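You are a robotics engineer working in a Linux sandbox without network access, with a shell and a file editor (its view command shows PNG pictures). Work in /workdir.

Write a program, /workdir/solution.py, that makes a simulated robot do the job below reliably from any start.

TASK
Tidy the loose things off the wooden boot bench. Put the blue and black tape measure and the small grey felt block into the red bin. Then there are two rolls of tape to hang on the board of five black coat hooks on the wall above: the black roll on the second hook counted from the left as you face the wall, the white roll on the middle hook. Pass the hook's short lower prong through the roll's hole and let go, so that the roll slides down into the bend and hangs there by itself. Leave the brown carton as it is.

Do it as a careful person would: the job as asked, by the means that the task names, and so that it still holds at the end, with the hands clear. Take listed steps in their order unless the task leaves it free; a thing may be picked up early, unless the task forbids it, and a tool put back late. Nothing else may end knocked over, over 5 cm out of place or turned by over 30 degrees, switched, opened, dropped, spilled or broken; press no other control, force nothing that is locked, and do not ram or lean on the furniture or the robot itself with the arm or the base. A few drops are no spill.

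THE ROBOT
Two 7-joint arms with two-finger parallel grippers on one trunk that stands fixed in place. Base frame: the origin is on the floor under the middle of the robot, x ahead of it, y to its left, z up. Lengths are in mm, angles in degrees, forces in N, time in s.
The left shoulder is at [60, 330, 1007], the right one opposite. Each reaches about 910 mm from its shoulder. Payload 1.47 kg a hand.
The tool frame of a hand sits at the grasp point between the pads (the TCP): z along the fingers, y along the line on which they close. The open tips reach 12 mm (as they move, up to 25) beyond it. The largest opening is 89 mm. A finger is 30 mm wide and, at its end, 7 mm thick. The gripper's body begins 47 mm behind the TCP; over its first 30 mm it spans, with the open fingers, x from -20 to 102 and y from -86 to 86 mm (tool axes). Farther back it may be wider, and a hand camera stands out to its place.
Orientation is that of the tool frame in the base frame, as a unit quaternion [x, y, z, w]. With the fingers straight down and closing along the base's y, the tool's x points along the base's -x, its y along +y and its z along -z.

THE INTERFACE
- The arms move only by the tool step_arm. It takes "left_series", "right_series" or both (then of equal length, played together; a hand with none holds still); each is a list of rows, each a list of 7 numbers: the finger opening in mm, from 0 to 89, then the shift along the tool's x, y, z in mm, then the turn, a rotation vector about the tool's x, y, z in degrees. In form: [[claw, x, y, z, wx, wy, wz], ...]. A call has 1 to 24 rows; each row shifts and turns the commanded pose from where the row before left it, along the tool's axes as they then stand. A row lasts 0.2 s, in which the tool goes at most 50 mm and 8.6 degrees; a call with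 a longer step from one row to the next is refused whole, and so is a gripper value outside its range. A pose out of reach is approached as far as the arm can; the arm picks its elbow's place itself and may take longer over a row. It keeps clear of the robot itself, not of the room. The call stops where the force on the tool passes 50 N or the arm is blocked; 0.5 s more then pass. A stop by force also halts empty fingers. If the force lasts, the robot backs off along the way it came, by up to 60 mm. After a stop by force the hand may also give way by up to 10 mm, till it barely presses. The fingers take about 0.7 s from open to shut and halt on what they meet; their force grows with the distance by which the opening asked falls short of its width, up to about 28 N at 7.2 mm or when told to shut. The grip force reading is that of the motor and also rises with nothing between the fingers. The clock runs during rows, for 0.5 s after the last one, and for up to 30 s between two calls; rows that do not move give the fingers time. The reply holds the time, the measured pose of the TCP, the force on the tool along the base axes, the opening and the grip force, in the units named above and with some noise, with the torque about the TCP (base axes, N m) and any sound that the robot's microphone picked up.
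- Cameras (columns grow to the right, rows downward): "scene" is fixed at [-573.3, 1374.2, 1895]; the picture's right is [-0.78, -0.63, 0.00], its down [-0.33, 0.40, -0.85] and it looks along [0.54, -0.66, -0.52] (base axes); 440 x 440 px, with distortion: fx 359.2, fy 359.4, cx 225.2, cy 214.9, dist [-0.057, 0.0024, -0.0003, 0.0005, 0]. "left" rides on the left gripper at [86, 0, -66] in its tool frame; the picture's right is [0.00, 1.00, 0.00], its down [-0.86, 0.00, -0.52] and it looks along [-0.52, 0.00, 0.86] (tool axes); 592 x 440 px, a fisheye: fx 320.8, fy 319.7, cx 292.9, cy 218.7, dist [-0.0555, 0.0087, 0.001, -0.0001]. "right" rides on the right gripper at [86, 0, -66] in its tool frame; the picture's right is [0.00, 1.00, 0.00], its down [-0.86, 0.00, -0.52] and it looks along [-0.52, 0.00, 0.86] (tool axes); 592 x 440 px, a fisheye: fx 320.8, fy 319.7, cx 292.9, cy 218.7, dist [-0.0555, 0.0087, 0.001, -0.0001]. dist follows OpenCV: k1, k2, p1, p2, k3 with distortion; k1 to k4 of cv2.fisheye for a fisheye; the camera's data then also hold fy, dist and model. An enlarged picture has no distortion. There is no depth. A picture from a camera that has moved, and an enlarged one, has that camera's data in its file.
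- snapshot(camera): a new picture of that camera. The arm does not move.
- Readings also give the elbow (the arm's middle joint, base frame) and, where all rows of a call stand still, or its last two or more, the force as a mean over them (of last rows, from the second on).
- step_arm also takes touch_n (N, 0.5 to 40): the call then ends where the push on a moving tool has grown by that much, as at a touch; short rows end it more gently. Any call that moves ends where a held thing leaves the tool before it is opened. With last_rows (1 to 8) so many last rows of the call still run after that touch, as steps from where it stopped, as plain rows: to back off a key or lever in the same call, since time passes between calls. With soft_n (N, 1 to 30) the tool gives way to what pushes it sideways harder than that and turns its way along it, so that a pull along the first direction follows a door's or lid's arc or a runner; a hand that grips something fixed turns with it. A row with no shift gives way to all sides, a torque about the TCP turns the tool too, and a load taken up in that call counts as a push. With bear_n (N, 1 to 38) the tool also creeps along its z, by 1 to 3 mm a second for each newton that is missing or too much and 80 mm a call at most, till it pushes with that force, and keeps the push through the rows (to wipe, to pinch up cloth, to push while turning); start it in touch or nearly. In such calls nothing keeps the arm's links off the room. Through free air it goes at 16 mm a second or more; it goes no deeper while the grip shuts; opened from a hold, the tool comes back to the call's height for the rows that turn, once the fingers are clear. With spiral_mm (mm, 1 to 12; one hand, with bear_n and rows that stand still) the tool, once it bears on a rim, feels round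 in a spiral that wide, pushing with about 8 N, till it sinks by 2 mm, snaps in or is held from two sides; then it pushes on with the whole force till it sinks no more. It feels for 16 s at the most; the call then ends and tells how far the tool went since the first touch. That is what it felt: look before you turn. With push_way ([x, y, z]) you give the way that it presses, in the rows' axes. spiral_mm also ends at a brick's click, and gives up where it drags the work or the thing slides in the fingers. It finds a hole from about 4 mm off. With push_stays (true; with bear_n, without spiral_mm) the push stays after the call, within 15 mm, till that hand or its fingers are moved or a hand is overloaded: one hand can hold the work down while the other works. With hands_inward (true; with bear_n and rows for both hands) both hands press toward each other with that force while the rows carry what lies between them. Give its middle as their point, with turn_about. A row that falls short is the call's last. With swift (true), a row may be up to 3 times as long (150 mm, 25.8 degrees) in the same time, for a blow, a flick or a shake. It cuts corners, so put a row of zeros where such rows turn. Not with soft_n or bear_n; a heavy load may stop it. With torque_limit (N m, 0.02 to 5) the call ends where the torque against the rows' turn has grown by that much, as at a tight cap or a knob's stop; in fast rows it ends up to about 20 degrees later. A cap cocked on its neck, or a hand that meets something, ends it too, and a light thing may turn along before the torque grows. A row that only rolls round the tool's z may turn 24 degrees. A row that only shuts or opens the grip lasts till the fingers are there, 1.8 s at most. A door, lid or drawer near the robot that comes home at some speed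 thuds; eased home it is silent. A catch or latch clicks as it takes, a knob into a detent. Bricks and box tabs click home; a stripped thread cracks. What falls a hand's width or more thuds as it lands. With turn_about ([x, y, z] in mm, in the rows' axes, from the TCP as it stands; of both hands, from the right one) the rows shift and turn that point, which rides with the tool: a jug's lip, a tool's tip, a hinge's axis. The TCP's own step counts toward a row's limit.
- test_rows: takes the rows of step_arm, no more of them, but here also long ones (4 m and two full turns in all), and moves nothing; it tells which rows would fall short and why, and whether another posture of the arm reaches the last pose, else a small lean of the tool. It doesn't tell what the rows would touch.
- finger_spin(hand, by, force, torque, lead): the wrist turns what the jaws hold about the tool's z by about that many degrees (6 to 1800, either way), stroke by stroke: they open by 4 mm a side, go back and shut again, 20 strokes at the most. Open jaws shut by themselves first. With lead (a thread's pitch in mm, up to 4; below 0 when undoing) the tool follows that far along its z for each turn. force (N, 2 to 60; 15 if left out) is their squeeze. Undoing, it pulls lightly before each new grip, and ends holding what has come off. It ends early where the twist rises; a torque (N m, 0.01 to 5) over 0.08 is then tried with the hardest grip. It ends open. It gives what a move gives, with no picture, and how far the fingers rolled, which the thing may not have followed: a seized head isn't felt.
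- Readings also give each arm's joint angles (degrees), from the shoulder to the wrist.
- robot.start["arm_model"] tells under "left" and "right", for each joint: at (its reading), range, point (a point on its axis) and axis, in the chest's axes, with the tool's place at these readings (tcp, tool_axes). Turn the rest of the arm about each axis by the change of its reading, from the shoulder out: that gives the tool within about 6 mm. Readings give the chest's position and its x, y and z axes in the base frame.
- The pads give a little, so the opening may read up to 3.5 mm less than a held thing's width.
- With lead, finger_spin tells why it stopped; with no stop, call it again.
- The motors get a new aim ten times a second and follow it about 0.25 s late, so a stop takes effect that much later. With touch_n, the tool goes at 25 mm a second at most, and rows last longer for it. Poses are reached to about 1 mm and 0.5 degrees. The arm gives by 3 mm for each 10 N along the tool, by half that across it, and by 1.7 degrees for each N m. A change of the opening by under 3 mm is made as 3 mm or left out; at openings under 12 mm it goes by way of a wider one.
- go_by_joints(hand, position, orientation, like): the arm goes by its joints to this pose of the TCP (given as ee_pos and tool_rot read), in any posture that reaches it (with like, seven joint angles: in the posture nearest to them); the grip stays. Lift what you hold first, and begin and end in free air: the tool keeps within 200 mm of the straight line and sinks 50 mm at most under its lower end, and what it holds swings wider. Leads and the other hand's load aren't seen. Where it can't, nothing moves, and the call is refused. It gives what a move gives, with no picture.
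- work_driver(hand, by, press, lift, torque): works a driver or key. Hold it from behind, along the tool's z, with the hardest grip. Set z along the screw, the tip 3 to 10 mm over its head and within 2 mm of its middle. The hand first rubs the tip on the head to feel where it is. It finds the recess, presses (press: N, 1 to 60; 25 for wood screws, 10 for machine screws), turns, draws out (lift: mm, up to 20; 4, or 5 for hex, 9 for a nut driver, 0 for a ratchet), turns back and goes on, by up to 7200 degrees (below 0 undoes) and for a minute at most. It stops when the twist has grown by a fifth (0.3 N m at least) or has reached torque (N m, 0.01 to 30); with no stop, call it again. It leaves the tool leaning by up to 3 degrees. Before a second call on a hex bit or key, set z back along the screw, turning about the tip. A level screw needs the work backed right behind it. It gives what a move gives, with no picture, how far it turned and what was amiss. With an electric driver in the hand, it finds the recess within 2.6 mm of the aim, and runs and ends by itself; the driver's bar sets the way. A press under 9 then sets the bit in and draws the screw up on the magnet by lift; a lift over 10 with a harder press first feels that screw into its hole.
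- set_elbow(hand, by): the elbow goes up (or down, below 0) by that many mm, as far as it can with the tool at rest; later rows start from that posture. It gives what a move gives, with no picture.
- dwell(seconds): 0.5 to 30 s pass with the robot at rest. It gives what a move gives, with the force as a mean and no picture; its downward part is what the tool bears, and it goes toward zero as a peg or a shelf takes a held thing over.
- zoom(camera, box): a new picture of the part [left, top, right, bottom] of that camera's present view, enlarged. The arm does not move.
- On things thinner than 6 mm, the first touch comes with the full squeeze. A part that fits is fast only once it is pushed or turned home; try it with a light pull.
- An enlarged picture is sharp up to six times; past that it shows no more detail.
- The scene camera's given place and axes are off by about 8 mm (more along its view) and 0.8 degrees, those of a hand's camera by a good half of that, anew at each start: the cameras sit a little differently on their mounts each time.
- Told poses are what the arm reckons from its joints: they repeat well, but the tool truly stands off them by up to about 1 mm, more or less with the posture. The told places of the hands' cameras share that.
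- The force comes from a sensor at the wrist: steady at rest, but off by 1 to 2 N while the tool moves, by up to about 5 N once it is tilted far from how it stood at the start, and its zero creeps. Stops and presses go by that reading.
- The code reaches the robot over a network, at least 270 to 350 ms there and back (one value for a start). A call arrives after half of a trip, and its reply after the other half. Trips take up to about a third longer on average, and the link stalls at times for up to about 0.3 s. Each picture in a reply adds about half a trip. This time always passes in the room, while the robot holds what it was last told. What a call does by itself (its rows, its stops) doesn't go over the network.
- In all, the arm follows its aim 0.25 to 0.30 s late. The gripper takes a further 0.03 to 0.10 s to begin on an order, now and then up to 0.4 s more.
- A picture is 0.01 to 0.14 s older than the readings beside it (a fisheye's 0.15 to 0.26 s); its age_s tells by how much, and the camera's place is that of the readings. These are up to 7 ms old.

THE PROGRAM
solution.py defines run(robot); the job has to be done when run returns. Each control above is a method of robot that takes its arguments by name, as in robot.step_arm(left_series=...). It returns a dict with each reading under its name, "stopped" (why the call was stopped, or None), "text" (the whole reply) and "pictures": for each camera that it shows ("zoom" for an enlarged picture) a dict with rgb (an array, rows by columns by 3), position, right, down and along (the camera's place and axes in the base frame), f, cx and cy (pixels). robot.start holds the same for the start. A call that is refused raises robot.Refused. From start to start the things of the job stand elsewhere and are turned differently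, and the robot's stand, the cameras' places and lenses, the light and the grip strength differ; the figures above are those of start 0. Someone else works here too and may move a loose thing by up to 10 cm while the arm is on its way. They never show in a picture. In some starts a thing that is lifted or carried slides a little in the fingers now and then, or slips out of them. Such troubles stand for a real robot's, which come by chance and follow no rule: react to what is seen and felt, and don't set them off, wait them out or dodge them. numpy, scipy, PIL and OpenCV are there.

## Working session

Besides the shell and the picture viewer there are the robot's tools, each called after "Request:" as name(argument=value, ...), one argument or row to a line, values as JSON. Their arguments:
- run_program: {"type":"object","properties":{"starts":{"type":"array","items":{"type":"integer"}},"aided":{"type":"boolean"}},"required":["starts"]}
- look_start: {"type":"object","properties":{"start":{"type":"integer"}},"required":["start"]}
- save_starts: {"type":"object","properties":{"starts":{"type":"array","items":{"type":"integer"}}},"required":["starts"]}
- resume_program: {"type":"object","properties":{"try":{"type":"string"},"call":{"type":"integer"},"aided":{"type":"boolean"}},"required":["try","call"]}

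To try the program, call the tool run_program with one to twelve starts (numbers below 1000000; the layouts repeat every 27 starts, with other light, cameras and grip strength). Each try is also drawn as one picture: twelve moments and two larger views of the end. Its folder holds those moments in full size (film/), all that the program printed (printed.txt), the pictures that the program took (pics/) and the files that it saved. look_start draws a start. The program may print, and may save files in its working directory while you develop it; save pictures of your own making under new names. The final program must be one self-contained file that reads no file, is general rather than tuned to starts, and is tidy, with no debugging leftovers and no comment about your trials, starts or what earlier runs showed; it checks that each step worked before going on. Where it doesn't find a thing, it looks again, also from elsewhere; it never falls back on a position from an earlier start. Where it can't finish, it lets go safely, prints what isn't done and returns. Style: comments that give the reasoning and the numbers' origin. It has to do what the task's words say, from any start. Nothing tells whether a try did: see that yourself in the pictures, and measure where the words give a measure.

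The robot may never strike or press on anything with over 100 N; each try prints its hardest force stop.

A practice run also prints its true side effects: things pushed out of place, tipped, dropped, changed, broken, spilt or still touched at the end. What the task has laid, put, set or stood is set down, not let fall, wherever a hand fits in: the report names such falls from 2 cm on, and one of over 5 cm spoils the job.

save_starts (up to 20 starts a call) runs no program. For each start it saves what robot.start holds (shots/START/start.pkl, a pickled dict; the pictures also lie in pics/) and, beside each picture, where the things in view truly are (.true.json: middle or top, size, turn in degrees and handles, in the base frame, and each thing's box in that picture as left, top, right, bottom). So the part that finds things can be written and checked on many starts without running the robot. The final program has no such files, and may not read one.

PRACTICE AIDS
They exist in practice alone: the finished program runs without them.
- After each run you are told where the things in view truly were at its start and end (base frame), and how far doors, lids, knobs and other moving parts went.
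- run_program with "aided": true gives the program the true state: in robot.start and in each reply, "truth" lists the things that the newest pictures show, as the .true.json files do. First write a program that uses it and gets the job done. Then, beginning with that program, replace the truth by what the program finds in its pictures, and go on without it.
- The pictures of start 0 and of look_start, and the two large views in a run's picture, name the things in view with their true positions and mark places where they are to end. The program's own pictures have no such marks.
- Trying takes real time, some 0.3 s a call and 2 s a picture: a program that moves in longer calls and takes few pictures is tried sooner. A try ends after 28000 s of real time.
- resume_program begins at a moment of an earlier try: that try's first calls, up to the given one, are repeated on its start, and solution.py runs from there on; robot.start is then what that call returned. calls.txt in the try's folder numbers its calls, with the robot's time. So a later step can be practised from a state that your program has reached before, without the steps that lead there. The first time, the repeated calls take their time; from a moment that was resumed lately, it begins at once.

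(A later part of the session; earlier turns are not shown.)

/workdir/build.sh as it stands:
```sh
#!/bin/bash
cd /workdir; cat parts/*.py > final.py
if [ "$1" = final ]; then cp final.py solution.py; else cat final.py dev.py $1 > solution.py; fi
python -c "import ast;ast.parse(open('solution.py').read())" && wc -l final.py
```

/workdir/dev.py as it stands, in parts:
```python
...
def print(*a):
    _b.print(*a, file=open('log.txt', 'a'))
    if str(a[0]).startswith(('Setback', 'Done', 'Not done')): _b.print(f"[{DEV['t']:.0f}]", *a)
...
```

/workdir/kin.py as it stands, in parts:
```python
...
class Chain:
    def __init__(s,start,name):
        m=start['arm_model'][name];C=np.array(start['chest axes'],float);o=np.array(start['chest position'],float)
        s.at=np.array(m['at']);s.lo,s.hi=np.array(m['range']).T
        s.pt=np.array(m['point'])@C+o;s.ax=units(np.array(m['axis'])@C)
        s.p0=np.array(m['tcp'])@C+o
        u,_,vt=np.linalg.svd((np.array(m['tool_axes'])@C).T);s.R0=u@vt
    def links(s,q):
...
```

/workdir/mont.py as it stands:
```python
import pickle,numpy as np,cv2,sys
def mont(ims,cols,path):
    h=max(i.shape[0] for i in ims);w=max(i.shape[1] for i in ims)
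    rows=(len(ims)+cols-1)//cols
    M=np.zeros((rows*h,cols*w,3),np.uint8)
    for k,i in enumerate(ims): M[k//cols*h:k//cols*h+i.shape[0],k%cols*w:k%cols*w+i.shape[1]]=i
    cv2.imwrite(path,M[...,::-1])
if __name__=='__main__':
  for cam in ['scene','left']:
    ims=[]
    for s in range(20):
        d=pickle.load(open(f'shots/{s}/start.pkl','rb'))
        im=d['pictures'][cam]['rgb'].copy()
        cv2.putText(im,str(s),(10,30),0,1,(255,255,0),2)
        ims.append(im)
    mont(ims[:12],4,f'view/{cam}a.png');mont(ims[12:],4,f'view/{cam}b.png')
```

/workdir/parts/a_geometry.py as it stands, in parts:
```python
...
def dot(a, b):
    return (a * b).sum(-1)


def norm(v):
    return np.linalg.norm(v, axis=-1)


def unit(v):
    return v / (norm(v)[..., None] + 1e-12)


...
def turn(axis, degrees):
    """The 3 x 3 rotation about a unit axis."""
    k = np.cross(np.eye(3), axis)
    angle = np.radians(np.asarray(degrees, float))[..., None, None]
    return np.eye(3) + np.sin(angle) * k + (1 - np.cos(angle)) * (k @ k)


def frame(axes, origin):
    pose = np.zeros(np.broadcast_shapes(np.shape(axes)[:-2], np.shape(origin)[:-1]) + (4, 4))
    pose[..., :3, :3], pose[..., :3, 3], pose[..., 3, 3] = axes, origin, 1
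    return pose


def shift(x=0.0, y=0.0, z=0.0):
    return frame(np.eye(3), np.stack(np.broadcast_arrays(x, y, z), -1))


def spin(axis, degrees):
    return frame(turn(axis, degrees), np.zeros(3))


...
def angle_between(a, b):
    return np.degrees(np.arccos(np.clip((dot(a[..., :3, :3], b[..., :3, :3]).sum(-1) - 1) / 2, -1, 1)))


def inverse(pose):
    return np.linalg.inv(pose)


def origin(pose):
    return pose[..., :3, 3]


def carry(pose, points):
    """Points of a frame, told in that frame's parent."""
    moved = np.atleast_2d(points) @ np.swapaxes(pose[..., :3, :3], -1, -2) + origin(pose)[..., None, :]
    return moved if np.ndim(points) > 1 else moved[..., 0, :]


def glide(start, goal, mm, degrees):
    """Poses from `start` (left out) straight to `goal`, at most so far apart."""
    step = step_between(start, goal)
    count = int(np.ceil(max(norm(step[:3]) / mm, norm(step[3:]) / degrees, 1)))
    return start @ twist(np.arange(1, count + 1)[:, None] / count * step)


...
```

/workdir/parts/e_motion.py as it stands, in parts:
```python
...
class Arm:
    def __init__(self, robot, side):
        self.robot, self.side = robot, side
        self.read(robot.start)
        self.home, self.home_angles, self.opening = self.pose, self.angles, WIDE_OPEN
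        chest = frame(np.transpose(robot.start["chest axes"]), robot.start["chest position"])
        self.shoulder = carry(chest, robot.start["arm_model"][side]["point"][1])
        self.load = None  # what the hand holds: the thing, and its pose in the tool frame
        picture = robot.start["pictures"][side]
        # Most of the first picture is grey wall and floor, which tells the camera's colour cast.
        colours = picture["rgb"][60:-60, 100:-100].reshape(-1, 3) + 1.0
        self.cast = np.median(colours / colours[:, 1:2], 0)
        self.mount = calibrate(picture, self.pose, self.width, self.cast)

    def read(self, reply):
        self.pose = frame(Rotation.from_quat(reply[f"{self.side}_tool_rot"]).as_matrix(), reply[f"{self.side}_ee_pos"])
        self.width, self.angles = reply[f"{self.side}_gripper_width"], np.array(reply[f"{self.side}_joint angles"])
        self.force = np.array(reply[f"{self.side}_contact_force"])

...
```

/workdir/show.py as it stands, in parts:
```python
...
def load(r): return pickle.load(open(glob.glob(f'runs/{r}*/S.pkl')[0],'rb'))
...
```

```bash
cd /workdir; ls runs/016_start12 runs/016_start12/film | head -40; cat tr.py; cat show.py; python - <<'E'
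import pickle,numpy as np
np.set_printoptions(precision=1,suppress=True,linewidth=200)
for s,side,rng in ((12,'left',(0,22)),(16,'right',(436,450))):
    Q=pickle.load(open(f'runs/016_start{s}/Q.pkl','rb'))
    for c,n,d in Q:
        if rng[0]<=c<=rng[1]: print(c,n,np.array(d[side+'_ee_pos']),np.array(d[side+'_joint angles']),np.array(d[side+'_elbow']),d[side+'_contact_force'])
E
```

```text
runs/016_start12:
Q.pkl
S.pkl
calls.txt
film
film.png
log.txt
pics
printed.txt
solution.py
tests.txt

runs/016_start12/film:
00_0s.png
01_50s.png
02_86s.png
03_137s.png
04_217s.png
05_334s.png
06_466s.png
07_641s.png
08_791s.png
09_972s.png
10_1134s.png
11_1345s.png
import pickle,time,sys,glob
for f in ['a_geometry','b_things','c_vision','d_rack']: exec(open(f'parts/{f}.py').read())
from mont import mont
np.set_printoptions(precision=2,suppress=True,linewidth=200)
def L(name): return pickle.load(open(glob.glob(f'runs/{name}*/S.pkl')[-1],'rb'))
def mk(s):
    v=View(s['p'],s['mount'],s['cast'])
    for part in [PALM,*finger_parts(s['w'])]: v.hidden|=v.region(carry(s['tool'],part),3)
    return v
def true_rack(S):
    for s in S:
        for t in s['truth']:
            if 'third' in t['name']: return shift(*t['top'])@spin(Z,t['yaw']+90)@shift(-5.7,0,-32)
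def big(v,k=4): return cv2.resize((np.clip(v.lens['rgb']/255.,0,1)**0.55*255).astype(np.uint8),None,fx=k,fy=k,interpolation=cv2.INTER_CUBIC)
def dots(im,px,c,k=4,r=1):
    for p in px: cv2.circle(im,tuple(np.round((p+.5)*k-.5).astype(int).tolist()),r,c,-1)
def crop(im,v,pt,w,h,k=4):
    c=((v.project(pt)+.5)*k).astype(int);return cv2.getRectSubPix(im,(w,h),(float(c[0]),float(c[1])))
import pickle,sys,cv2,glob
from mont import mont
def load(r): return pickle.load(open(glob.glob(f'runs/{r}*/S.pkl')[0],'rb'))
if __name__=='__main__':
    ims=[]
    for a in sys.argv[1:]:
        r,_,ks=a.partition(':');S=load(r)
        for k in ([int(x) for x in ks.split(',')] if ks else range(2,len(S))):
            im=S[k]['p']['rgb'].copy();cv2.putText(im,f'{r}:{k}',(10,30),0,1,(255,255,0),2);ims.append(im)
    if len(ims)>6: ims=[cv2.resize(i,None,fx=.7,fy=.7,interpolation=cv2.INTER_AREA) for i in ims]
    mont(ims,4 if len(ims)>6 else 3,'view/a.png')
5 step_arm [602.3 323.  612.8] [ 117.2  -89.5 -115.5  113.2 -121.5   59.6 -104.6] [235.8 569.  987. ] [0.7, -0.7, -0.2]
9 step_arm [600.3 319.2 610.7] [ 118.   -89.7 -115.5  113.3 -122.1   60.9 -101.5] [239.1 567.2 986. ] [0.6, -0.5, 0.0]
10 step_arm [601.5 319.5 612.6] [ 117.9  -89.6 -115.2  113.1 -121.1   60.8 -102.2] [239.1 567.2 986. ] [0.5, -0.8, -0.1]
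11 step_arm [601.4 319.5 611.7] [ 118.4  -89.5 -115.3  113.1 -121.5   61.3 -101.7] [240.9 564.9 986.9] [0.4, -0.9, -0.1]
12 step_arm [600.9 320.3 497.1] [ 125.7  -99.  -125.6   98.1 -129.8   51.1  -99. ] [261.1 535.9 931. ] [0.6, -0.6, 0.0]
13 step_arm [600.9 320.  497.3] [ 125.6  -99.  -125.6   98.1 -129.9   51.1  -99. ] [261.1 535.9 931. ] [0.9, 0.1, 1.6]
14 step_arm [599.7 319.7 573.4] [ 121.8  -89.7 -121.   108.8 -123.1   55.2  -99.2] [253. 556. 982.] [0.6, -0.6, -2.6]
15 dwell [599.8 319.6 573.4] [ 121.8  -89.7 -121.   108.8 -123.1   55.2  -99.2] [252.9 555.  982. ] [0.6, -0.8, -2.7]
16 step_arm [599.4 318.  591. ] [ 121.1  -87.7 -119.7  110.8 -121.1   56.1  -99.5] [251.1 558.1 993. ] [0.3, -0.6, -2.9]
17 dwell [599.4 318.  591. ] [ 121.1  -87.7 -119.7  110.8 -121.1   56.1  -99.5] [251.1 558.1 993. ] [0.7, -0.8, -2.7]
20 step_arm [556.9 280.  611.6] [ 120.4  -84.1 -118.4  121.  -122.4   60.1  -91.7] [ 247.9  560.  1012.1] [1.1, -0.7, -2.8]
436 step_arm [ 327.1 -330.7 1229.3] [  59.6  -40.   -28.    99.3  -20.1  115.8 -151.5] [   3.9 -473.9 1261. ] [-0.3, -0.2, 0.2]
437 go_by_joints [ 327.2 -330.7 1229.3] [  59.6  -40.   -28.    99.3  -20.1  115.8 -151.5] [   3.9 -473.9 1261. ] [-0.2, -0.3, 0.1]
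439 step_arm [ 327.1 -330.8 1229.3] [  59.6  -40.   -28.    99.3  -20.1  115.8 -151.5] [   3.9 -473.9 1261. ] [-0.1, -0.3, 0.2]
442 step_arm [502.4 211.7 603.9] [  55.9   73.   -14.1   71.8   88.7   35.6 -114.4] [ 236.  -93. 1044.] [-0.2, -0.1, 0.5]
445 step_arm [ 328.5 -283.5 1174.6] [  67.7  -45.2  -29.9  111.6  -20.4  108.  -137.6] [  16.9 -503.2 1246. ] [-0.2, 0.2, 0.6]
447 step_arm [ 319.4 -300.7 1197.1] [  63.3  -43.7  -27.3  107.6  -19.7  111.8 -142.9] [   6.  -492.1 1251. ] [-0.2, -0.1, 0.2]
```

View /workdir/runs/016_start16/film.png

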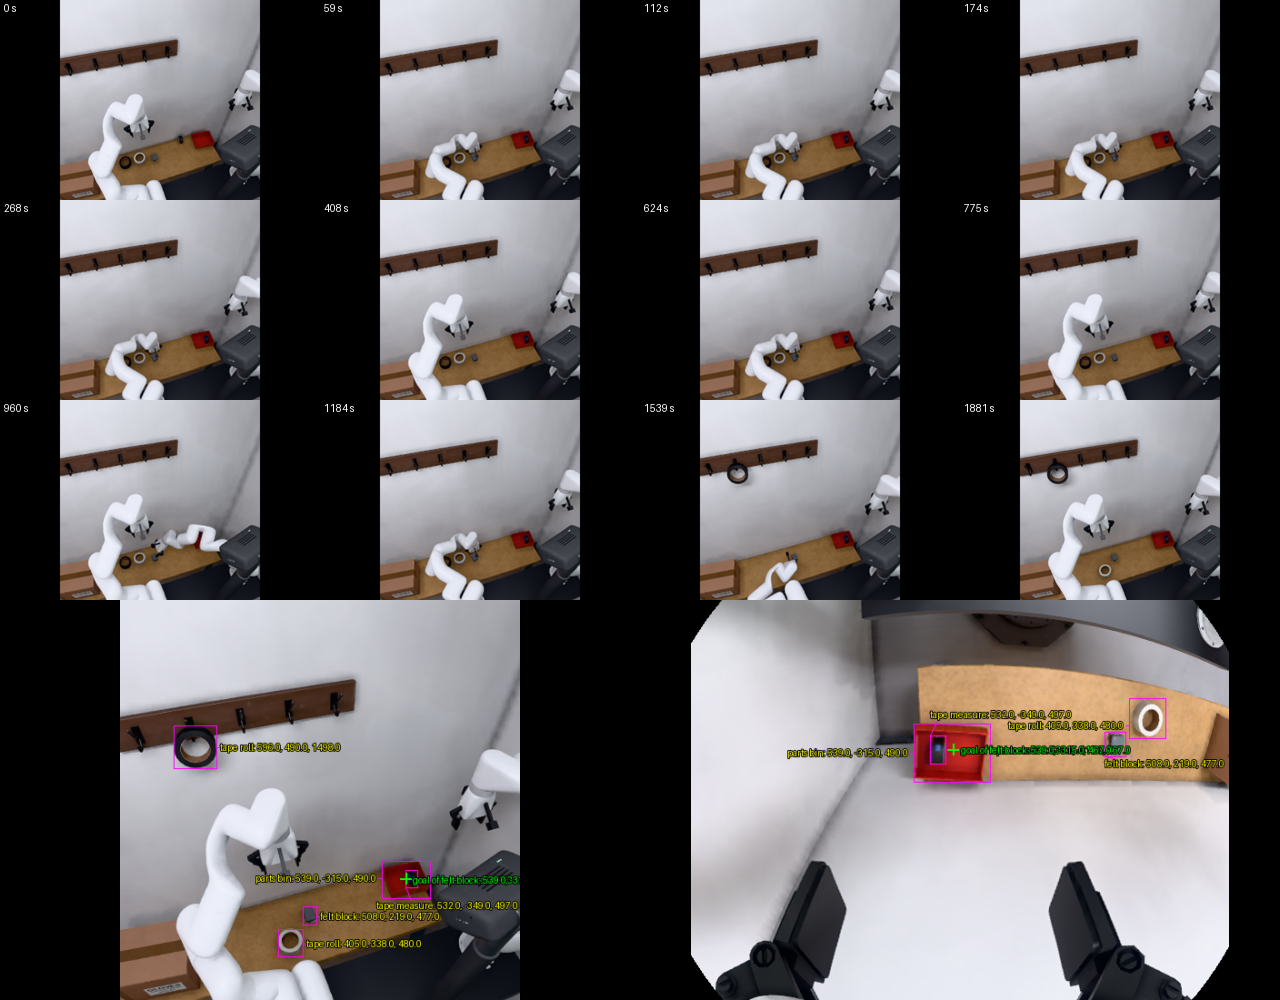

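```bash
cd /workdir; sed -n 10,24p runs/016_start12/calls.txt | cut -c1-400; cat runs/016_start12/printed.txt | tail -30 | cut -c1-300; python show.py 016_start12:2,3
```

```text
10 13.0 s step_arm
11 14.1 s step_arm
12 19.6 s step_arm
13 21.0 s step_arm
14 23.2 s step_arm
15 24.5 s dwell
16 25.9 s step_arm
17 27.2 s dwell
18 27.5 s snapshot
19 28.2 s test_rows
20 29.7 s step_arm
21 30.0 s snapshot
22 30.7 s test_rows
23 32.2 s step_arm
24 33.2 s step_arm
[24] Setback: the left arm was stopped on its way.
[27] Setback: the left arm was stopped on its way.
[71] Setback: no way was found to take the tape measure where it belongs.
[250] Setback: no way was found to take the black roll where it belongs.
[398] Setback: the hook is out of reach, as the roll now sits in the fingers.
[718] Setback: the left arm fell short.
[718] Setback: no place was found for the white roll.
[718] Setback: no place was found for the white roll.
[718] Setback: no place was found for the white roll.
[718] Setback: no place was found for the white roll.
[718] Setback: no place was found for the white roll.
[718] Setback: no place was found for the white roll.
[718] Setback: no place was found for the white roll.
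[718] Setback: no place was found for the white roll.
[718] Setback: no place was found for the white roll.
[718] Setback: no place was found for the white roll.
[718] Setback: no place was found for the white roll.
[718] Setback: no place was found for the white roll.
[718] Setback: no place was found for the white roll.
[718] Not done: the white roll onto the middle hook; the hands clear and empty.
```

View /workdir/runs/016_start12/film.png

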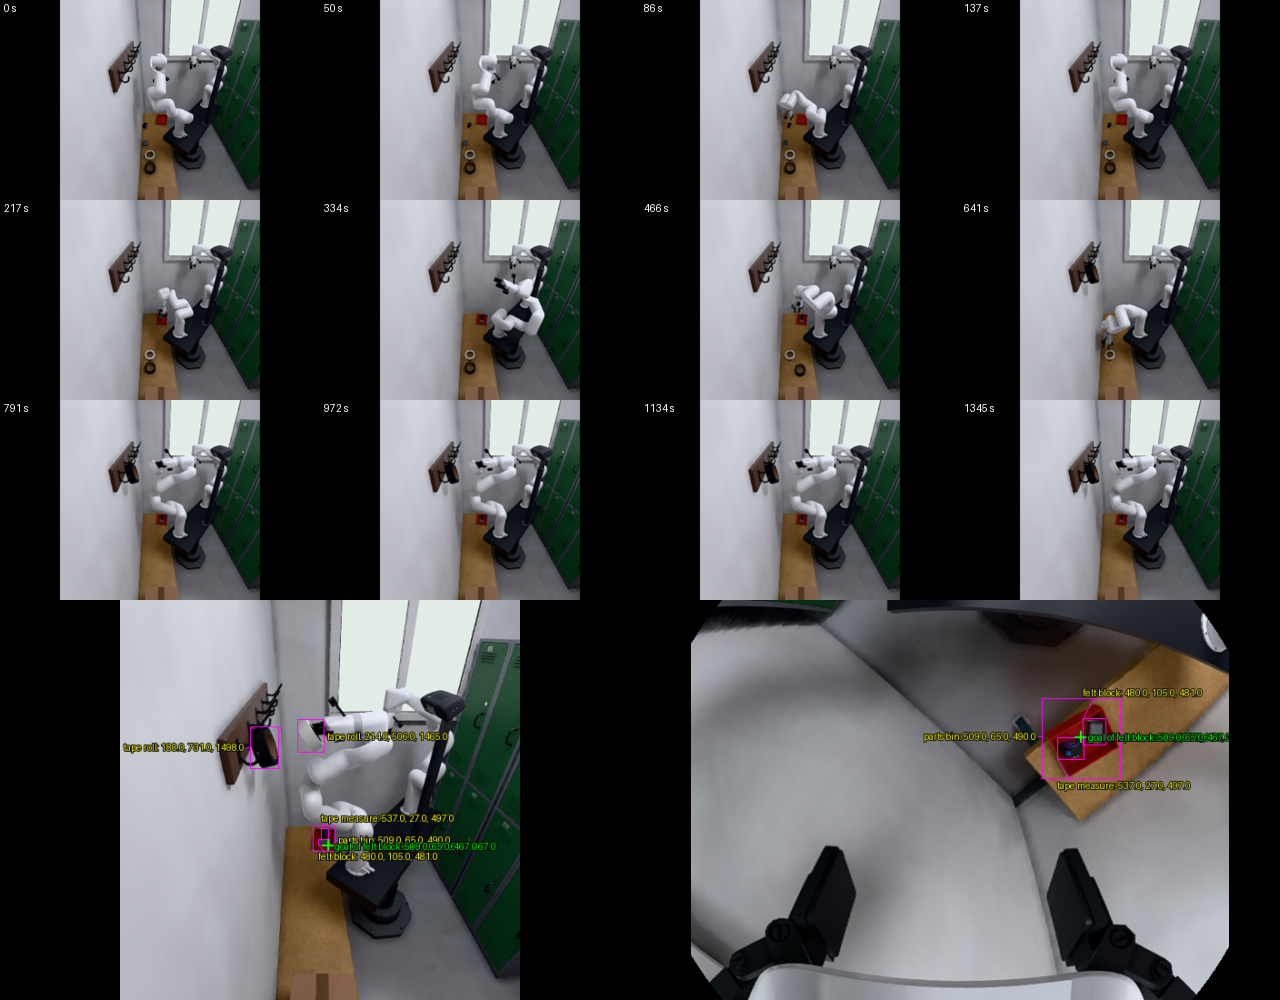

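```bash
cd /workdir; ls shots | tr '\n' ' '; cat parts/c_vision.py | sed -n 1,110p; cat mont.py; python - <<'E'
import pickle,json,glob
print(glob.glob('shots/12/*')+glob.glob('shots/12/pics/*'))
for t in json.load(open(glob.glob('shots/12/pics/*scene.true.json')[0])) : print(t)
E
```

```text
0 1 10 11 12 13 14 15 16 17 18 19 2 20 21 22 23 24 25 26 27 28 29 3 30 31 32 33 34 35 36 37 38 39 4 5 6 7 8 9 

# ---------------------------------------------------------------------------------------------- pictures

def sample(image, pixels, outside=0.0):
    return map_coordinates(image, [pixels[..., 1], pixels[..., 0]], order=1, cval=outside)


class View:
    """A picture of a hand camera, with what is needed to measure in it."""

    def __init__(self, picture, mount, cast):
        self.lens = picture
        self.pose = frame(np.c_[picture["right"], picture["down"], picture["along"]], picture["position"]) @ mount
        self.eye, self.from_base = origin(self.pose), inverse(self.pose)
        rgb = cv2.GaussianBlur(picture["rgb"].astype(np.float32), (0, 0), 0.7)
        self.red, self.green, self.blue = np.moveaxis(rgb / cast.astype(np.float32), -1, 0)
        rows, columns = np.indices(self.red.shape)
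        self.hidden = np.hypot(columns - picture["cx"], rows - picture["cy"]) > picture["f"]  # the dark corners
        # Ratios of colours don't depend on the light. The offset of 10 keeps the grain of black things out.
        self.warmth = np.log((self.red + 10) / (self.blue + 10))    # 0 for grey, about 0.65 for the bench
        self.redness = np.log((self.red + 10) / (self.green + 10))  # about 0.25 for the bench, over 1 for the bin
        self.wood = (ramp(self.warmth, 0.3, 0.5) * ramp(self.redness, 0.6, 0.45)
                     * ramp(self.warmth - 2 * self.redness, -0.1, 0.05) * ramp(self.green, 35, 50))
        # The exposure changes from picture to picture, so brightness is told as a share of the bench's.
        lit = self.green[self.wood > 0.9]
        self.level = self.green / (np.median(lit) if len(lit) > 500 else np.median(self.green) / 1.3)

    def project(self, points):
        """Pixels of points in the base frame, by the fisheye model of OpenCV."""
        lens, local = self.lens, carry(self.from_base, points)
        radius = norm(local[..., :2]) + 1e-9
        angle = np.minimum(np.arctan2(radius, local[..., 2]), 1.5)
        scale = angle * np.polyval([*lens["dist"][3::-1], 1], angle ** 2) / radius
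        return local[..., :2] * scale[..., None] * (lens["f"], lens["fy"]) + (lens["cx"], lens["cy"])

    def region(self, points, grow=0, convex=True):
        """The mask of the pixels that some points enclose, grown by so many pixels."""
        corners = np.round(self.project(points) * 16).astype(np.int32)
        mask = cv2.fillPoly(np.zeros(self.red.shape, np.uint8), [cv2.convexHull(corners) if convex else corners], 1,
                            shift=4)
        return cv2.dilate(mask, np.ones((2 * grow + 1,) * 2, np.uint8)) > 0

    def pixels_per_mm(self, point):
        return self.lens["f"] / norm(point - self.eye)

    def paint(self, colour):
        """How surely each pixel has a colour, from 0 to 1."""
        level, plain = self.level, ramp(self.warmth, 0.45, 0.2)
        if colour == "red":
            return ramp(self.redness, 0.55, 0.95)
        if colour == "blue":
            return ramp(self.warmth, -0.25, -0.5)
        if colour == "brown":
            return ramp(self.warmth, 0.58, 0.48) * ramp(self.redness, 0.08, 0.16) * ramp(level, 0.7, 0.85)
        if colour == "white":
            return ramp(self.warmth, 0.55, 0.3) * ramp(level, 0.95, 1.2)
        if colour == "grey":
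            return plain * ramp(level, 0.35, 0.55) * ramp(level, 1.45, 1.25) * ramp(self.warmth, -0.6, -0.4)
        black = np.maximum(plain * ramp(level, 0.7, 0.5), ramp(level, 0.35, 0.2) * ramp(self.redness, 0.6, 0.4))
        return black if colour == "black" else np.maximum(black, self.paint("blue"))


# An outline is an array of triples of points: one on an edge, one a little further along the edge, and one on
# that side of the edge where the image that is searched is brighter.

def stroke(start, end, inward, count):
    start, end = np.array(start, float), np.array(end, float)
    points = start + (np.arange(count)[:, None] + 0.5) / count * (end - start)
    return np.stack([points, points + 0.1 * unit(end - start), points + inward], 1)


def hoop(radius, z, inward):
    """The outline of a circle. The bright side lies at a radius that is larger by `inward`."""
    points = circle(radius, z, 72)
    return np.stack([points, carry(spin(Z, 0.1), points), circle(radius + inward, z, 72)], 1)


def silhouette(hull, eye):
    """The outline of a convex solid as seen from a point, in order round it."""
    middle = hull.mean(0)
    sight = unit(middle - eye)
    across = unit(np.cross(sight, (0.36, 0.48, 0.8)))  # any direction across the line of sight will do
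    flat = (hull - eye) @ np.c_[across, np.cross(sight, across)] / ((hull - eye) @ sight)[:, None]
    order = cv2.convexHull(flat.astype(np.float32), returnPoints=False).ravel()
    order = np.r_[order, order[0]]
    length = np.r_[0, np.cumsum(norm(np.diff(flat[order], axis=0)))]
    places = np.linspace(0, length[-1], 72, endpoint=False)
    points, further = (np.stack([np.interp(at, length, axis) for axis in hull[order].T], 1)
                       for at in (places, places + 1e-4 * length[-1]))
    return np.stack([points, further, points + 0.05 * (middle - points)], 1)


def find_edges(view, image, outline, reach):
    """For each point of an outline in the base frame, the steepest fall of the image within `reach` pixels.

    Returns where it is, the outward normal, and the size of the fall: 0 where the place is hidden.
    """
    pixels, further, inside = np.moveaxis(view.project(outline), 1, 0)
    normal = unit((further - pixels)[:, ::-1] * (1, -1))
    normal *= np.sign(dot(pixels - inside, normal))[:, None]
    offsets = np.arange(-reach - 2, reach + 2.1, 0.5)
    probes = pixels[:, None] + offsets[:, None] * normal[:, None]
    fall = -gaussian_filter1d(sample(image, probes), 1.6, order=1, axis=1, mode="nearest")
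    blocked = sample(view.hidden.view(np.uint8), probes, outside=1)
    fall[cv2.dilate(blocked, np.ones((1, 9), np.uint8)) > 0] = 0
    best = 4 + (fall * (1 - 0.3 * np.abs(offsets) / reach))[:, 4:-4].argmax(1)  # of two edges, take the nearer
    before, peak, after = (fall[np.arange(len(best)), best + k] for k in (-1, 0, 1))
    offset = offsets[best] + 0.5 * np.clip(0.5 * (after - before) / np.maximum(2 * peak - before - after, 1e-6), -1, 1)
    return pixels + offset[:, None] * normal, normal, np.maximum(peak, 0) * 6  # a clean step of 1 gives about 1
import pickle,numpy as np,cv2,sys
def mont(ims,cols,path):
    h=max(i.shape[0] for i in ims);w=max(i.shape[1] for i in ims)
    rows=(len(ims)+cols-1)//cols
    M=np.zeros((rows*h,cols*w,3),np.uint8)
    for k,i in enumerate(ims): M[k//cols*h:k//cols*h+i.shape[0],k%cols*w:k%cols*w+i.shape[1]]=i
    cv2.imwrite(path,M[...,::-1])
if __name__=='__main__':
  for cam in ['scene','left']:
    ims=[]
    for s in range(20):
        d=pickle.load(open(f'shots/{s}/start.pkl','rb'))
        im=d['pictures'][cam]['rgb'].copy()
        cv2.putText(im,str(s),(10,30),0,1,(255,255,0),2)
        ims.append(im)
    mont(ims[:12],4,f'view/{cam}a.png');mont(ims[12:],4,f'view/{cam}b.png')
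['shots/12/start.pkl', 'shots/12/pics', 'shots/12/pics/000_scene.png', 'shots/12/pics/000_left.json', 'shots/12/pics/000_left.png', 'shots/12/pics/000_scene.json', 'shots/12/pics/000_scene.true.json', 'shots/12/pics/000_right.true.json', 'shots/12/pics/000_right.png', 'shots/12/pics/000_left.true.json', 'shots/12/pics/000_right.json']
time_s
things
```

```bash
cd /workdir; cat > parts/e0_chain.py <<'E'


# ---------------------------------------------------------------------------------------------- an arm's joints

def apply(matrix, vector):
    return (matrix @ vector[..., None])[..., 0]


def angle_about(axis, a, b):
    return np.degrees(np.arctan2(dot(axis, np.cross(a, b)), dot(a, b) - dot(axis, a) * dot(axis, b)))


def triad(a, b):
    """Axes of which the first lies along `a` and the second toward `b`."""
    normal = unit(np.cross(a, b))
    return np.stack(np.broadcast_arrays(unit(a), np.cross(normal, unit(a)), normal), -1)


def meet(a, cos_a, b, cos_b):
    """The two unit vectors that make given angles with the unit vectors `a` and `b`; NaN where there are none."""
    cos = dot(a, b)
    inside = ((cos_a - cos_b * cos)[..., None] * a + (cos_b - cos_a * cos)[..., None] * b) / (1 - cos ** 2)[..., None]
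    across = np.sqrt(1 - dot(inside, inside))[..., None] * unit(np.cross(a, b))
    return np.stack([inside + across, inside - across])


class Chain:
    """The arm model of the robot's description, in the base frame. A posture is an array of seven joint angles."""

    def __init__(self, start, side):
        model, chest = start["arm_model"][side], frame(np.transpose(start["chest axes"]), start["chest position"])
        self.at, (self.low, self.high) = np.array(model["at"]), np.transpose(model["range"])
        self.points, self.axes = carry(chest, np.array(model["point"])), unit(apply(chest[:3, :3], np.array(model["axis"])))
        self.tool = chest @ frame(np.transpose(model["tool_axes"]), model["tcp"])
        self.shoulder = self.points[1]

    def links(self, postures):
        """How each of the seven links has moved from where the model has it."""
        moves = [frame(turn(axis, angle), np.zeros(3)) for axis, angle in zip(self.axes, np.moveaxis(postures - self.at, -1, 0))]
        return list(itertools.accumulate((shift(*point) @ move @ shift(*-point) for point, move in zip(self.points, moves)), np.matmul))

    def pose(self, postures):
        return self.links(postures)[6] @ self.tool

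    @np.errstate(invalid="ignore", divide="ignore")
    def solve(self, pose, spacing=5.0):
        """All postures that reach a pose, for angles of the last joint that are so far apart.

        With that angle given, the wrist's centre is known. Its distance sets the elbow, the right angle between
        the axes 5 and 6 sets the swing of the elbow, and the rest are the angles of two rotations.
        """
        axes, points = self.axes, self.points
        d7 = np.arange(self.low[6], self.high[6], spacing) - self.at[6]
        link6 = pose @ inverse(self.tool) @ shift(*points[6]) @ spin(axes[6], -d7) @ shift(*-points[6])
        wrist, turned6 = carry(link6, points[4]) - self.shoulder, link6[:, :3, :3]
        upper, fore = (v - axes[3] * (v @ axes[3]) for v in (self.shoulder - points[3], points[4] - points[3]))
        bend = np.degrees(np.arccos((upper @ upper + fore @ fore - dot(wrist, wrist)) / (2 * norm(upper) * norm(fore))))
        d4 = np.sign(angle_about(axes[3], upper, fore)) * bend - angle_about(axes[3], upper, fore)
        elbow = turn(axes[3], d4)
        bent_wrist, bent_axis = points[3] + elbow @ (points[4] - points[3]) - self.shoulder, elbow @ axes[4]
        forearm = meet(unit(wrist), dot(unit(bent_wrist), bent_axis), turned6 @ axes[5], 0)
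        turned3 = triad(wrist, forearm) @ np.swapaxes(triad(bent_wrist, bent_axis), -1, -2)
        rest = np.swapaxes(turned3 @ elbow, -1, -2) @ turned6
        d5 = angle_about(axes[4], axes[5], rest @ axes[5])
        d6 = angle_about(axes[5], axes[4], turn(axes[4], -d5) @ rest @ axes[4])
        upper_arm = turned3 @ axes[2]
        raised = meet(axes[0], upper_arm @ axes[0], axes[1], np.zeros(d5.shape))
        d1, d2 = angle_about(axes[0], raised, upper_arm), angle_about(axes[1], axes[2], raised)
        d3 = angle_about(axes[2], axes[1], turn(axes[1], -d2) @ turn(axes[0], -d1) @ turned3 @ axes[1])
        postures = np.stack(np.broadcast_arrays(d1, d2, d3, d4, d5, d6, d7), -1).reshape(-1, 7) + self.at
        middle = (self.low + self.high) / 2
        postures = (postures - middle + 180) % 360 - 180 + middle
        return postures[self.slack(postures) > 0]

    def slack(self, postures):
        """How far the joints are from their ends, at the least."""
        return np.minimum(postures - self.low, self.high - postures).min(-1)

    def track(self, postures, poses):
        """The postures along some poses that lie close together, if the joints move as little as they can."""
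        trail = []
        for pose in poses:
            for _ in range(3):
                links = np.stack(self.links(postures), -3)
                tool = links[..., 6, :, :] @ self.tool
                axes, points = apply(links[..., :3, :3], self.axes), apply(links[..., :3, :3], self.points) + origin(links)
                rates = np.concatenate([np.cross(axes, origin(tool)[..., None, :] - points) / 300, axes], -1)
                error = np.concatenate([(origin(pose) - origin(tool)) / 300,
                                        np.cross(tool[..., :3, :3], pose[:3, :3], axis=-2).sum(-1) / 2], -1)
                damped = np.swapaxes(rates, -1, -2) @ rates + 1e-4 * np.eye(6)
                postures = postures + np.degrees(rates @ np.linalg.solve(damped, error[..., None]))[..., 0]
            trail.append(postures)
        return np.stack(trail, -2)
E
cat > t4.py <<'E'
import pickle,time
exec(open('parts/a_geometry.py').read()); exec(open('parts/e0_chain.py').read())
np.set_printoptions(precision=1,suppress=True,linewidth=200)
for s in (12,16,0,3):
  d=pickle.load(open(f'shots/{s}/start.pkl','rb'))
  Q=pickle.load(open(f'runs/016_start{s}/Q.pkl','rb'))
  for side in('left','right'):
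    c=Chain(d,side); prev=None; E=[]; n=0
    for k,m,r in Q:
        q=np.array(r[side+'_joint angles']);P=frame(Rotation.from_quat(r[side+'_tool_rot']).as_matrix(),r[side+'_ee_pos'])
        E.append(norm(origin(c.pose(q))-origin(P)))
        if prev is not None and m=='step_arm' and 60<norm(origin(P)-origin(prev[1]))<200 and angle_between(P,prev[1])<6:
            t=c.track(prev[0],glide(prev[1],P,30,5))[-1]; n+=1
            if n<7: print(s,side,k,q-prev[0],'pred err',t-q, q)
        prev=q,P
    t=time.time();S=c.solve(P);print('fk err',np.max(E),len(S),time.time()-t,np.abs(origin(c.pose(S))-origin(P)).max(),angle_between(c.pose(S),P).max(),np.abs(S-q).max(1).min())
E
python t4.py
```

```text
12 left 12 [  7.3  -9.5 -10.3 -15.   -8.3 -10.2   2.7] pred err [-2.  -2.5  1.9  0.4 -1.8  2.3 -1.8] [ 125.7  -99.  -125.6   98.1 -129.8   51.1  -99. ]
12 left 14 [-3.8  9.3  4.6 10.7  6.8  4.1 -0.2] pred err [-0.3 -0.4  0.3  0.1 -0.4  0.5 -0.2] [ 121.8  -89.7 -121.   108.8 -123.1   55.2  -99.2]
12 left 20 [-0.7  3.6  1.3 10.2 -1.3  4.   7.8] pred err [-0.2 -0.3  0.2  0.  -0.1  0.2 -0.2] [ 120.4  -84.1 -118.4  121.  -122.4   60.1  -91.7]
12 left 26 [ 3.  -7.2 -5.7 -7.  -7.3 -2.7  1.3] pred err [ 0.3  0.5 -0.2 -0.2  0.4 -0.4  0.2] [ 123.6  -91.1 -124.2  114.3 -130.1   57.6  -90. ]
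12 left 30 [-6.2 12.7  9.4 14.3 11.6  5.7 -2.2] pred err [-0.   0.1 -0.1 -0.   0.2 -0.2 -0. ] [ 120.5  -84.  -118.5  121.2 -122.9   60.2  -91. ]
12 left 35 [  1.5  -1.2 -10.   -7.  -10.7   2.9 -13.3] pred err [ 0.7 -0.2 -0.1 -0.2 -0.2  0.3  0.4] [  87.5  -51.5  -32.6   96.9  -31.   125.2 -133.4]
fk err 1.271700433221522 80 0.0014848709106445312 0.03850090792207084 0.0 170.49137072861706
fk err 0.7819812727332297 104 0.0013971328735351562 0.03860436705781467 0.0 2.5522399611576816
16 left 2755 [ 12.8  -4.  -12.  -19.1  -8.  -14.8   9.2] pred err [ -7.6  -8.6   5.3   2.1  -0.7   7.7 -10.6] [  89.7 -102.8 -130.9   97.5 -134.7   26.4   37.5]
16 left 2757 [-4.6 16.2  5.4 16.5 11.5  2.9 -0.2] pred err [-0.3 -0.6  0.3  0.   0.1  0.4 -0.4] [  84.9  -86.7 -125.4  114.3 -124.1   29.8   37.8]
16 left 2763 [ 10.5  14.8  -7.9 -18.9   4.2   3.8  -3.4] pred err [ 0.6 -0.4  0.  -0.1 -1.   0.4  0.5] [ 62.7 -44.8 -44.9  84.2 -46.1  39.9   6.6]
16 left 2810 [ -7.6 -11.2   7.3  11.1  -1.9  -0.3   0.7] pred err [-0.5  0.3 -0.   0.1  0.7 -0.2 -0.3] [ 51.5 -59.1 -37.2 103.3 -49.9  35.6   9.8]
16 left 2829 [-29.3  20.    8.7  29.   10.1  -5.2  -4.5] pred err [-0.1 -0.1 -0.1  0.  -0.2  0.1  0. ] [  71.5  -75.2 -112.   158.7 -134.5   51.7   65. ]
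16 left 2837 [ 29.6 -19.8  -9.1 -29.  -10.4   5.    5.5] pred err [-0.  -0.1 -0.   0.  -0.2  0.   0.2] [ 100.9  -94.9 -120.9  129.7 -144.7   56.6   70.4]
fk err 1.5939506818115179 104 0.0013225078582763672 0.13055986467429648 0.0 0.24824421867189983
16 right 11 [ -1.6  20.1   0.7 -15.9  -1.3  -3.9   3.5] pred err [ 0.3  0.   0.1  0.1  2.5 -0.1 -2.2] [  32.9   76.3  -10.1   90.8   -6.2   -4.5 -144.7]
16 right 13 [  2.6 -19.9  -1.   15.8   5.3   4.   -6.7] pred err [-1.4 -0.3  0.5 -0.  -6.7 -0.1  5.4] [  35.4   56.3  -11.1  106.7   -0.9   -0.5 -151.4]
16 right 22 [ 1.7 13.1 -0.8 -7.7  2.8 -5.   1.1] pred err [-0.4 -0.2  0.5  0.1  0.7  0.1 -1. ] [   9.6   60.4  -15.3  126.   -21.6  -27.2 -149. ]
16 right 26 [ -0.3 -22.1  -1.6  14.2  -7.5   7.3   1.6] pred err [-0.5 -0.2  0.7  0.3  1.6  0.1 -1.8] [   9.6   47.7  -16.7  133.4  -27.6  -22.6 -146.4]
fk err 1.311486013541397 112 0.0012979507446289062 0.12788836623258248 0.0 3.380828207025587
0 left 13 [  7.3 -13.1 -11.4 -13.3 -11.1  -5.1   1.4] pred err [ 0.1  0.1 -0.2  0.   0.1 -0.3 -0. ] [ 125.8  -88.5 -131.2  113.4 -107.1   52.3  -75.2]
0 left 15 [-7.4 13.3 11.3 13.5 10.9  4.9 -1.2] pred err [-0.   0.1 -0.1  0.  -0.1 -0.2  0.1] [ 118.4  -75.2 -119.9  127.   -96.1   57.2  -76.4]
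0 left 24 [ 3.2 -6.5 -3.3 -6.6 -2.9 -5.  -1.5] pred err [-0.  -0.   0.1 -0.  -0.1  0.  -0. ] [ 170.3  -96.4 -115.3   69.5  -87.2   63.9  -54.9]
0 left 28 [-8.  12.8  4.4 16.2  3.8  7.7  4.6] pred err [-0.  -0.   0.1 -0.  -0.   0.   0.1] [ 167.1  -89.8 -112.2   76.1  -84.2   68.8  -53.5]
0 left 46 [  7.3 -17.5 -11.4 -15.2 -14.3  -2.4   4.1] pred err [ 0.3  0.2 -0.2 -0.1  0.2 -0.4  0. ] [ 100.   -82.4 -141.1  120.6 -114.    42.8 -151.8]
0 left 48 [-7.2 17.1 11.4 15.1 14.1  2.7 -3.9] pred err [ 0.2  0.3 -0.3  0.   0.2 -0.3 -0. ] [  92.7  -65.3 -129.6  135.7 -100.    45.5 -155.7]
fk err 1.3526554715356487 104 0.0012569427490234375 0.08793086547905204 0.0 1.2349454161445266
fk err 0.6351416335274152 104 0.0013349056243896484 0.02765658160944895 0.0 2.029040213692909
3 left 138 [  4.1 -17.9  -5.2 -15.9 -13.6  -1.6   2.1] pred err [ 0.3  0.3 -0.2 -0.  -0.  -0.2  0.4] [ 116.2  -94.9 -134.8   98.4 -146.4   30.7   75.7]
3 left 140 [-4.2 17.8  5.2 15.8 12.8  1.1 -1.6] pred err [-0.4 -0.5  0.3  0.1 -0.2  0.4 -0.4] [ 112.   -77.  -129.6  114.4 -133.7   32.1   74.2]
3 left 147 [ 12.7  14.1 -11.3 -19.3   7.5   2.4  -7.1] pred err [-0.4  0.1  0.2  0.2  0.2 -0.2  0. ] [ 65.2 -33.3 -42.7  87.4 -56.1  34.   27.7]
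3 left 190 [ -8.2 -11.7  10.   11.7  -4.1   2.3   2.9] pred err [-0.4  0.1  0.1  0.1  0.3 -0.3 -0.1] [ 52.2 -47.3 -31.2 106.7 -63.5  31.7  34.9]
3 left 311 [  2.4 -20.3  -4.8 -15.5 -12.2  -1.7   0.1] pred err [-0.1 -0.   0.1 -0.   0.   0.1 -0.1] [ 162.1  -88.3 -142.1  105.7   23.9  -36.8  -75.4]
3 left 313 [-2.4 20.3  4.4 15.7 11.8  1.7  0.1] pred err [ 0.1 -0.   0.  -0.   0.1  0.1 -0.1] [ 159.9  -67.8 -137.8  121.3   35.8  -34.9  -75.4]
fk err 1.4123732028363023 104 0.0013132095336914062 0.09189780074871123 0.0 0.1879639137805924
3 right 26 [ -3.6  21.3   4.4 -13.    2.2  -8.8  -2.5] pred err [-0.4 -0.   0.2  0.2 -1.4 -0.2  1.1] [ 32.4  63.5  -0.9 114.7  23.    2.  137. ]
3 right 28 [  5.8 -21.1  -5.9  12.8   0.8   9.3   0.7] pred err [-0.7 -0.1  0.6  0.1 -1.3 -0.2  1. ] [ 38.1  42.4  -6.8 127.6  23.8  11.2 137.7]
3 right 35 [-1.4 11.7  1.6 -6.   1.1 -5.8 -1.1] pred err [-0.1 -0.   0.1  0.1 -0.7 -0.1  0.5] [-12.8  53.5  -1.4 121.1  10.7   5.4  94. ]
3 right 39 [  3.4 -21.   -3.4  12.3   0.7   9.3  -0.4] pred err [-0.5 -0.1  0.4  0.  -1.3 -0.   0.9] [ -9.9  41.9  -4.1 126.8  12.3  11.9  93.2]
3 right 51 [ -2.   16.    2.5 -13.6   0.2  -3.4  -1.4] pred err [-0.2 -0.1  0.2  0.2 -1.2 -0.1  1. ] [ 29.7  78.7  -1.9  80.6  36.7   0.5 148. ]
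3 right 52 [  3.5 -15.5  -3.9  13.    2.1   3.8   0.2] pred err [-0.4 -0.   0.3  0.2 -1.1 -0.3  0.7] [ 33.2  63.2  -5.8  93.6  38.8   4.3 148.2]
fk err 1.1891729970508513 104 0.001316070556640625 0.05682596518829541 0.0 2.272569520321383
```

```bash
cd /workdir; cat > x_meas.py <<'E'

def _run(robot):
    out = []
    ch = {s: Chain(robot.start, s) for s in ('left', 'right')}
    Q = {s: np.array(robot.start[s + '_joint angles']) for s in ch}
    T = [0]
    def go(side, q, pose=None):
        P = ch[side].pose(np.array(q, float)) if pose is None else pose
        try: r = robot.go_by_joints(hand=side, position=origin(P).tolist(), orientation=Rotation.from_matrix(P[:3, :3]).as_quat().tolist(), like=list(map(float, q)))
        except robot.Refused as e: print('Setback refused', side, q, e); return
        n = np.array(r[side + '_joint angles'])
        print('Setback go', side, 'dq', round(np.abs(n - Q[side]).max()), 'dt', round(r['time'] - T[0], 1), 'qerr', n - q, 'perr', np.array(r[side + '_ee_pos']) - origin(P), r['stopped'])
        T[0] = r['time']; Q[side] = n
    def snap(cam, box=None):
        r = robot.zoom(camera=cam, box=box) if box else robot.snapshot(camera=cam)
        out.append((cam, dict(Q), r['pictures']['zoom' if box else cam]))
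        T[0] = robot.dwell(seconds=0.5)['time']
    snap('scene', [150, 80, 410, 400]); snap('scene', [170, 100, 320, 320]); snap('scene', [270, 80, 420, 300]); snap('scene', [220, 230, 390, 400])
    h = Q['left'].copy()
    go('left', h + [0, 0, 0, 0, 0, 0, 5]); go('left', h + [0, 0, 0, 0, 0, 0, 25]); go('left', h + [0, 0, 0, 0, 0, 0, 125]); go('left', h)
    S = ch['left'].solve(ch['left'].pose(h), 2.0)
    for d in (15, 40):
        go('left', S[np.argmin(np.abs(np.abs(S - h).max(1) - d))])
    snap('scene', [170, 100, 320, 320])
    go('left', h)
    # the left camera toward the post and the right arm
    def aim(side, eye, target):
        for roll in (0, 90, -90, 180):
            a = unit(np.array(target, float) - eye); up = unit(np.cross(np.cross(a, Z), a))
            z = unit(0.86 * a + 0.52 * up); y = unit(np.cross(z, up)); P = frame(np.c_[np.cross(y, z), y, z], np.array(eye, float)) @ spin(Z, roll)
            S = ch[side].solve(P); S = S[ch[side].slack(S) > 10]
            if len(S):
                for q in S[np.argsort(norm(S - Q[side]))][:40:8]:
                    b = Q[side].copy(); go(side, q, P)
                    if not np.allclose(b, Q[side]): snap(side); return
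    aim('left', (420, 100, 1250), (60, -330, 1100))
    snap('scene', [170, 100, 320, 320])
    aim('left', (450, 100, 1200), (-100, -100, 800))
    aim('left', (450, 0, 1350), (-100, 0, 1400))
    snap('scene', [170, 100, 420, 320])
    go('left', h)
    aim('right', (400, -150, 1250), (60, 330, 1200))
    aim('right', (400, -150, 1050), (60, 330, 850))
    _pk.dump(out, open('meas.pkl', 'wb'))
E
./build.sh x_meas.py
```

```text
1408 final.py
```

Request:
run_program(
  starts=[12],
  aided=true,
)

```text
start 12: the program ran to its end; ended at 50 s after 88 calls; force stops 0; side effects: none; picture: runs/017_start12/film.png
truly, at the start (base frame, mm): tape measure middle [607.0, 320.0, 493.0], turned -75.0 degrees; parts bin middle [509.0, 65.0, 490.0], turned 35.0 degrees; felt block middle [390.0, 519.0, 477.0], turned 139.0 degrees; tape roll middle [134.0, 700.0, 480.0], turned -45.0 degrees; second coat hooks hook top [180.0, 732.0, 1568.0], turned -45.0 degrees; tape roll middle [233.0, 601.0, 480.0], turned -45.0 degrees; third coat hooks hook top [279.0, 633.0, 1568.0], turned -45.0 degrees
truly, at the end (base frame, mm): tape measure middle [607.0, 320.0, 493.0], turned -75.0 degrees; parts bin middle [509.0, 65.0, 490.0], turned 35.0 degrees; felt block middle [390.0, 519.0, 477.0], turned 139.0 degrees; tape roll middle [134.0, 700.0, 480.0], turned -45.0 degrees; second coat hooks hook top [180.0, 732.0, 1568.0], turned -45.0 degrees; tape roll middle [233.0, 601.0, 480.0], turned -45.0 degrees; third coat hooks hook top [279.0, 633.0, 1568.0], turned -45.0 degrees
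9   5.  102.2 145. ] it found no way there; nothing moved
[30] Setback refused left [-136.1  -62.5  132.5   42.2 -159.   144.6  155. ] it found no way there; nothing moved
[40] Setback go left dq 0 dt 1.1 qerr [-2.1  0.8  0.1  0.4  0.9 -1.  -1.5] perr [-0.3 -0.3  0.3] None
[40] Setback refused right [ 103.7  -59.9  -82.2  118.4   57.1   87.3 -100. ] it found no way there; nothing moved
[40] Setback refused right [ 116.4 -105.2  -65.   122.9   15.7   60.6  -70. ] it found no way there; nothing moved
[40] Setback refused right [ -74.2   26.    78.6  116.    78.1  116.4 -110. ] it found no way there; nothing moved
[40] Setback refused right [-66.   99.7 112.7 122.5  22.2  62.4 -75. ] it found no way there; nothing moved
[40] Setback refused right [-113.5  -65.2   91.8  119.3 -129.6  166.3  -20. ] it found no way there; nothing moved
[40] Setback refused right [102.6 -46.2 -88.1 117.2  66.   98.5 -15. ] it found no way there; nothing moved
[40] Setback refused right [114.  -99.7 -67.3 122.5  22.2  62.5  15. ] it found no way there; nothing moved
[40] Setback refused right [-76.2  59.8  97.8 118.4  57.2  87.4 -10. ] it found no way there; nothing moved
[40] Setback refused right [-68.2  93.6 110.3 121.9  28.7  65.1  10. ] it found no way there; nothing moved
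[40] Setback refused right [-115.6  -88.9   81.   115.8  -99.5  145.9   85. ] it found no way there; nothing moved
[40] Setback refused right [ 116.4 -105.2  -65.   122.9   15.6   60.6 -160. ] it found no way there; nothing moved
[40] Setback refused right [-113.5  -65.2   91.8  119.3 -129.6  166.3 -110. ] it found no way there; nothing moved
[40] Setback refused right [ -42.9   69.2   89.    88.8 -132.5  -81.    -5. ] it found no way there; nothing moved
[40] Setback refused right [-74.1  26.   78.6 116.   78.  116.4 160. ] it found no way there; nothing moved
[40] Setback refused right [102.6 -46.2 -88.1 117.2  65.9  98.5  75. ] it found no way there; nothing moved
[40] Setback refused right [ 46.1  13.8 -58.3 116.  101.9 148.5  70. ] it found no way there; nothing moved
[40] Setback refused right [ 116.5 -105.2  -65.   122.9   15.7   60.6  110. ] it found no way there; nothing moved
[40] Setback refused right [ -40.3   84.4  106.1   86.1 -152.3  -72.4  -80. ] it found no way there; nothing moved
[40] Setback refused right [-68.2  93.6 110.3 121.9  28.7  65.1 100. ] it found no way there; nothing moved
[48] Setback go right dq 68 dt 8.1 qerr [-0.4 -2.2  0.9  0.1 -1.6 -0.9  1.4] perr [ 0.3 -0.3 -0.2] None
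```

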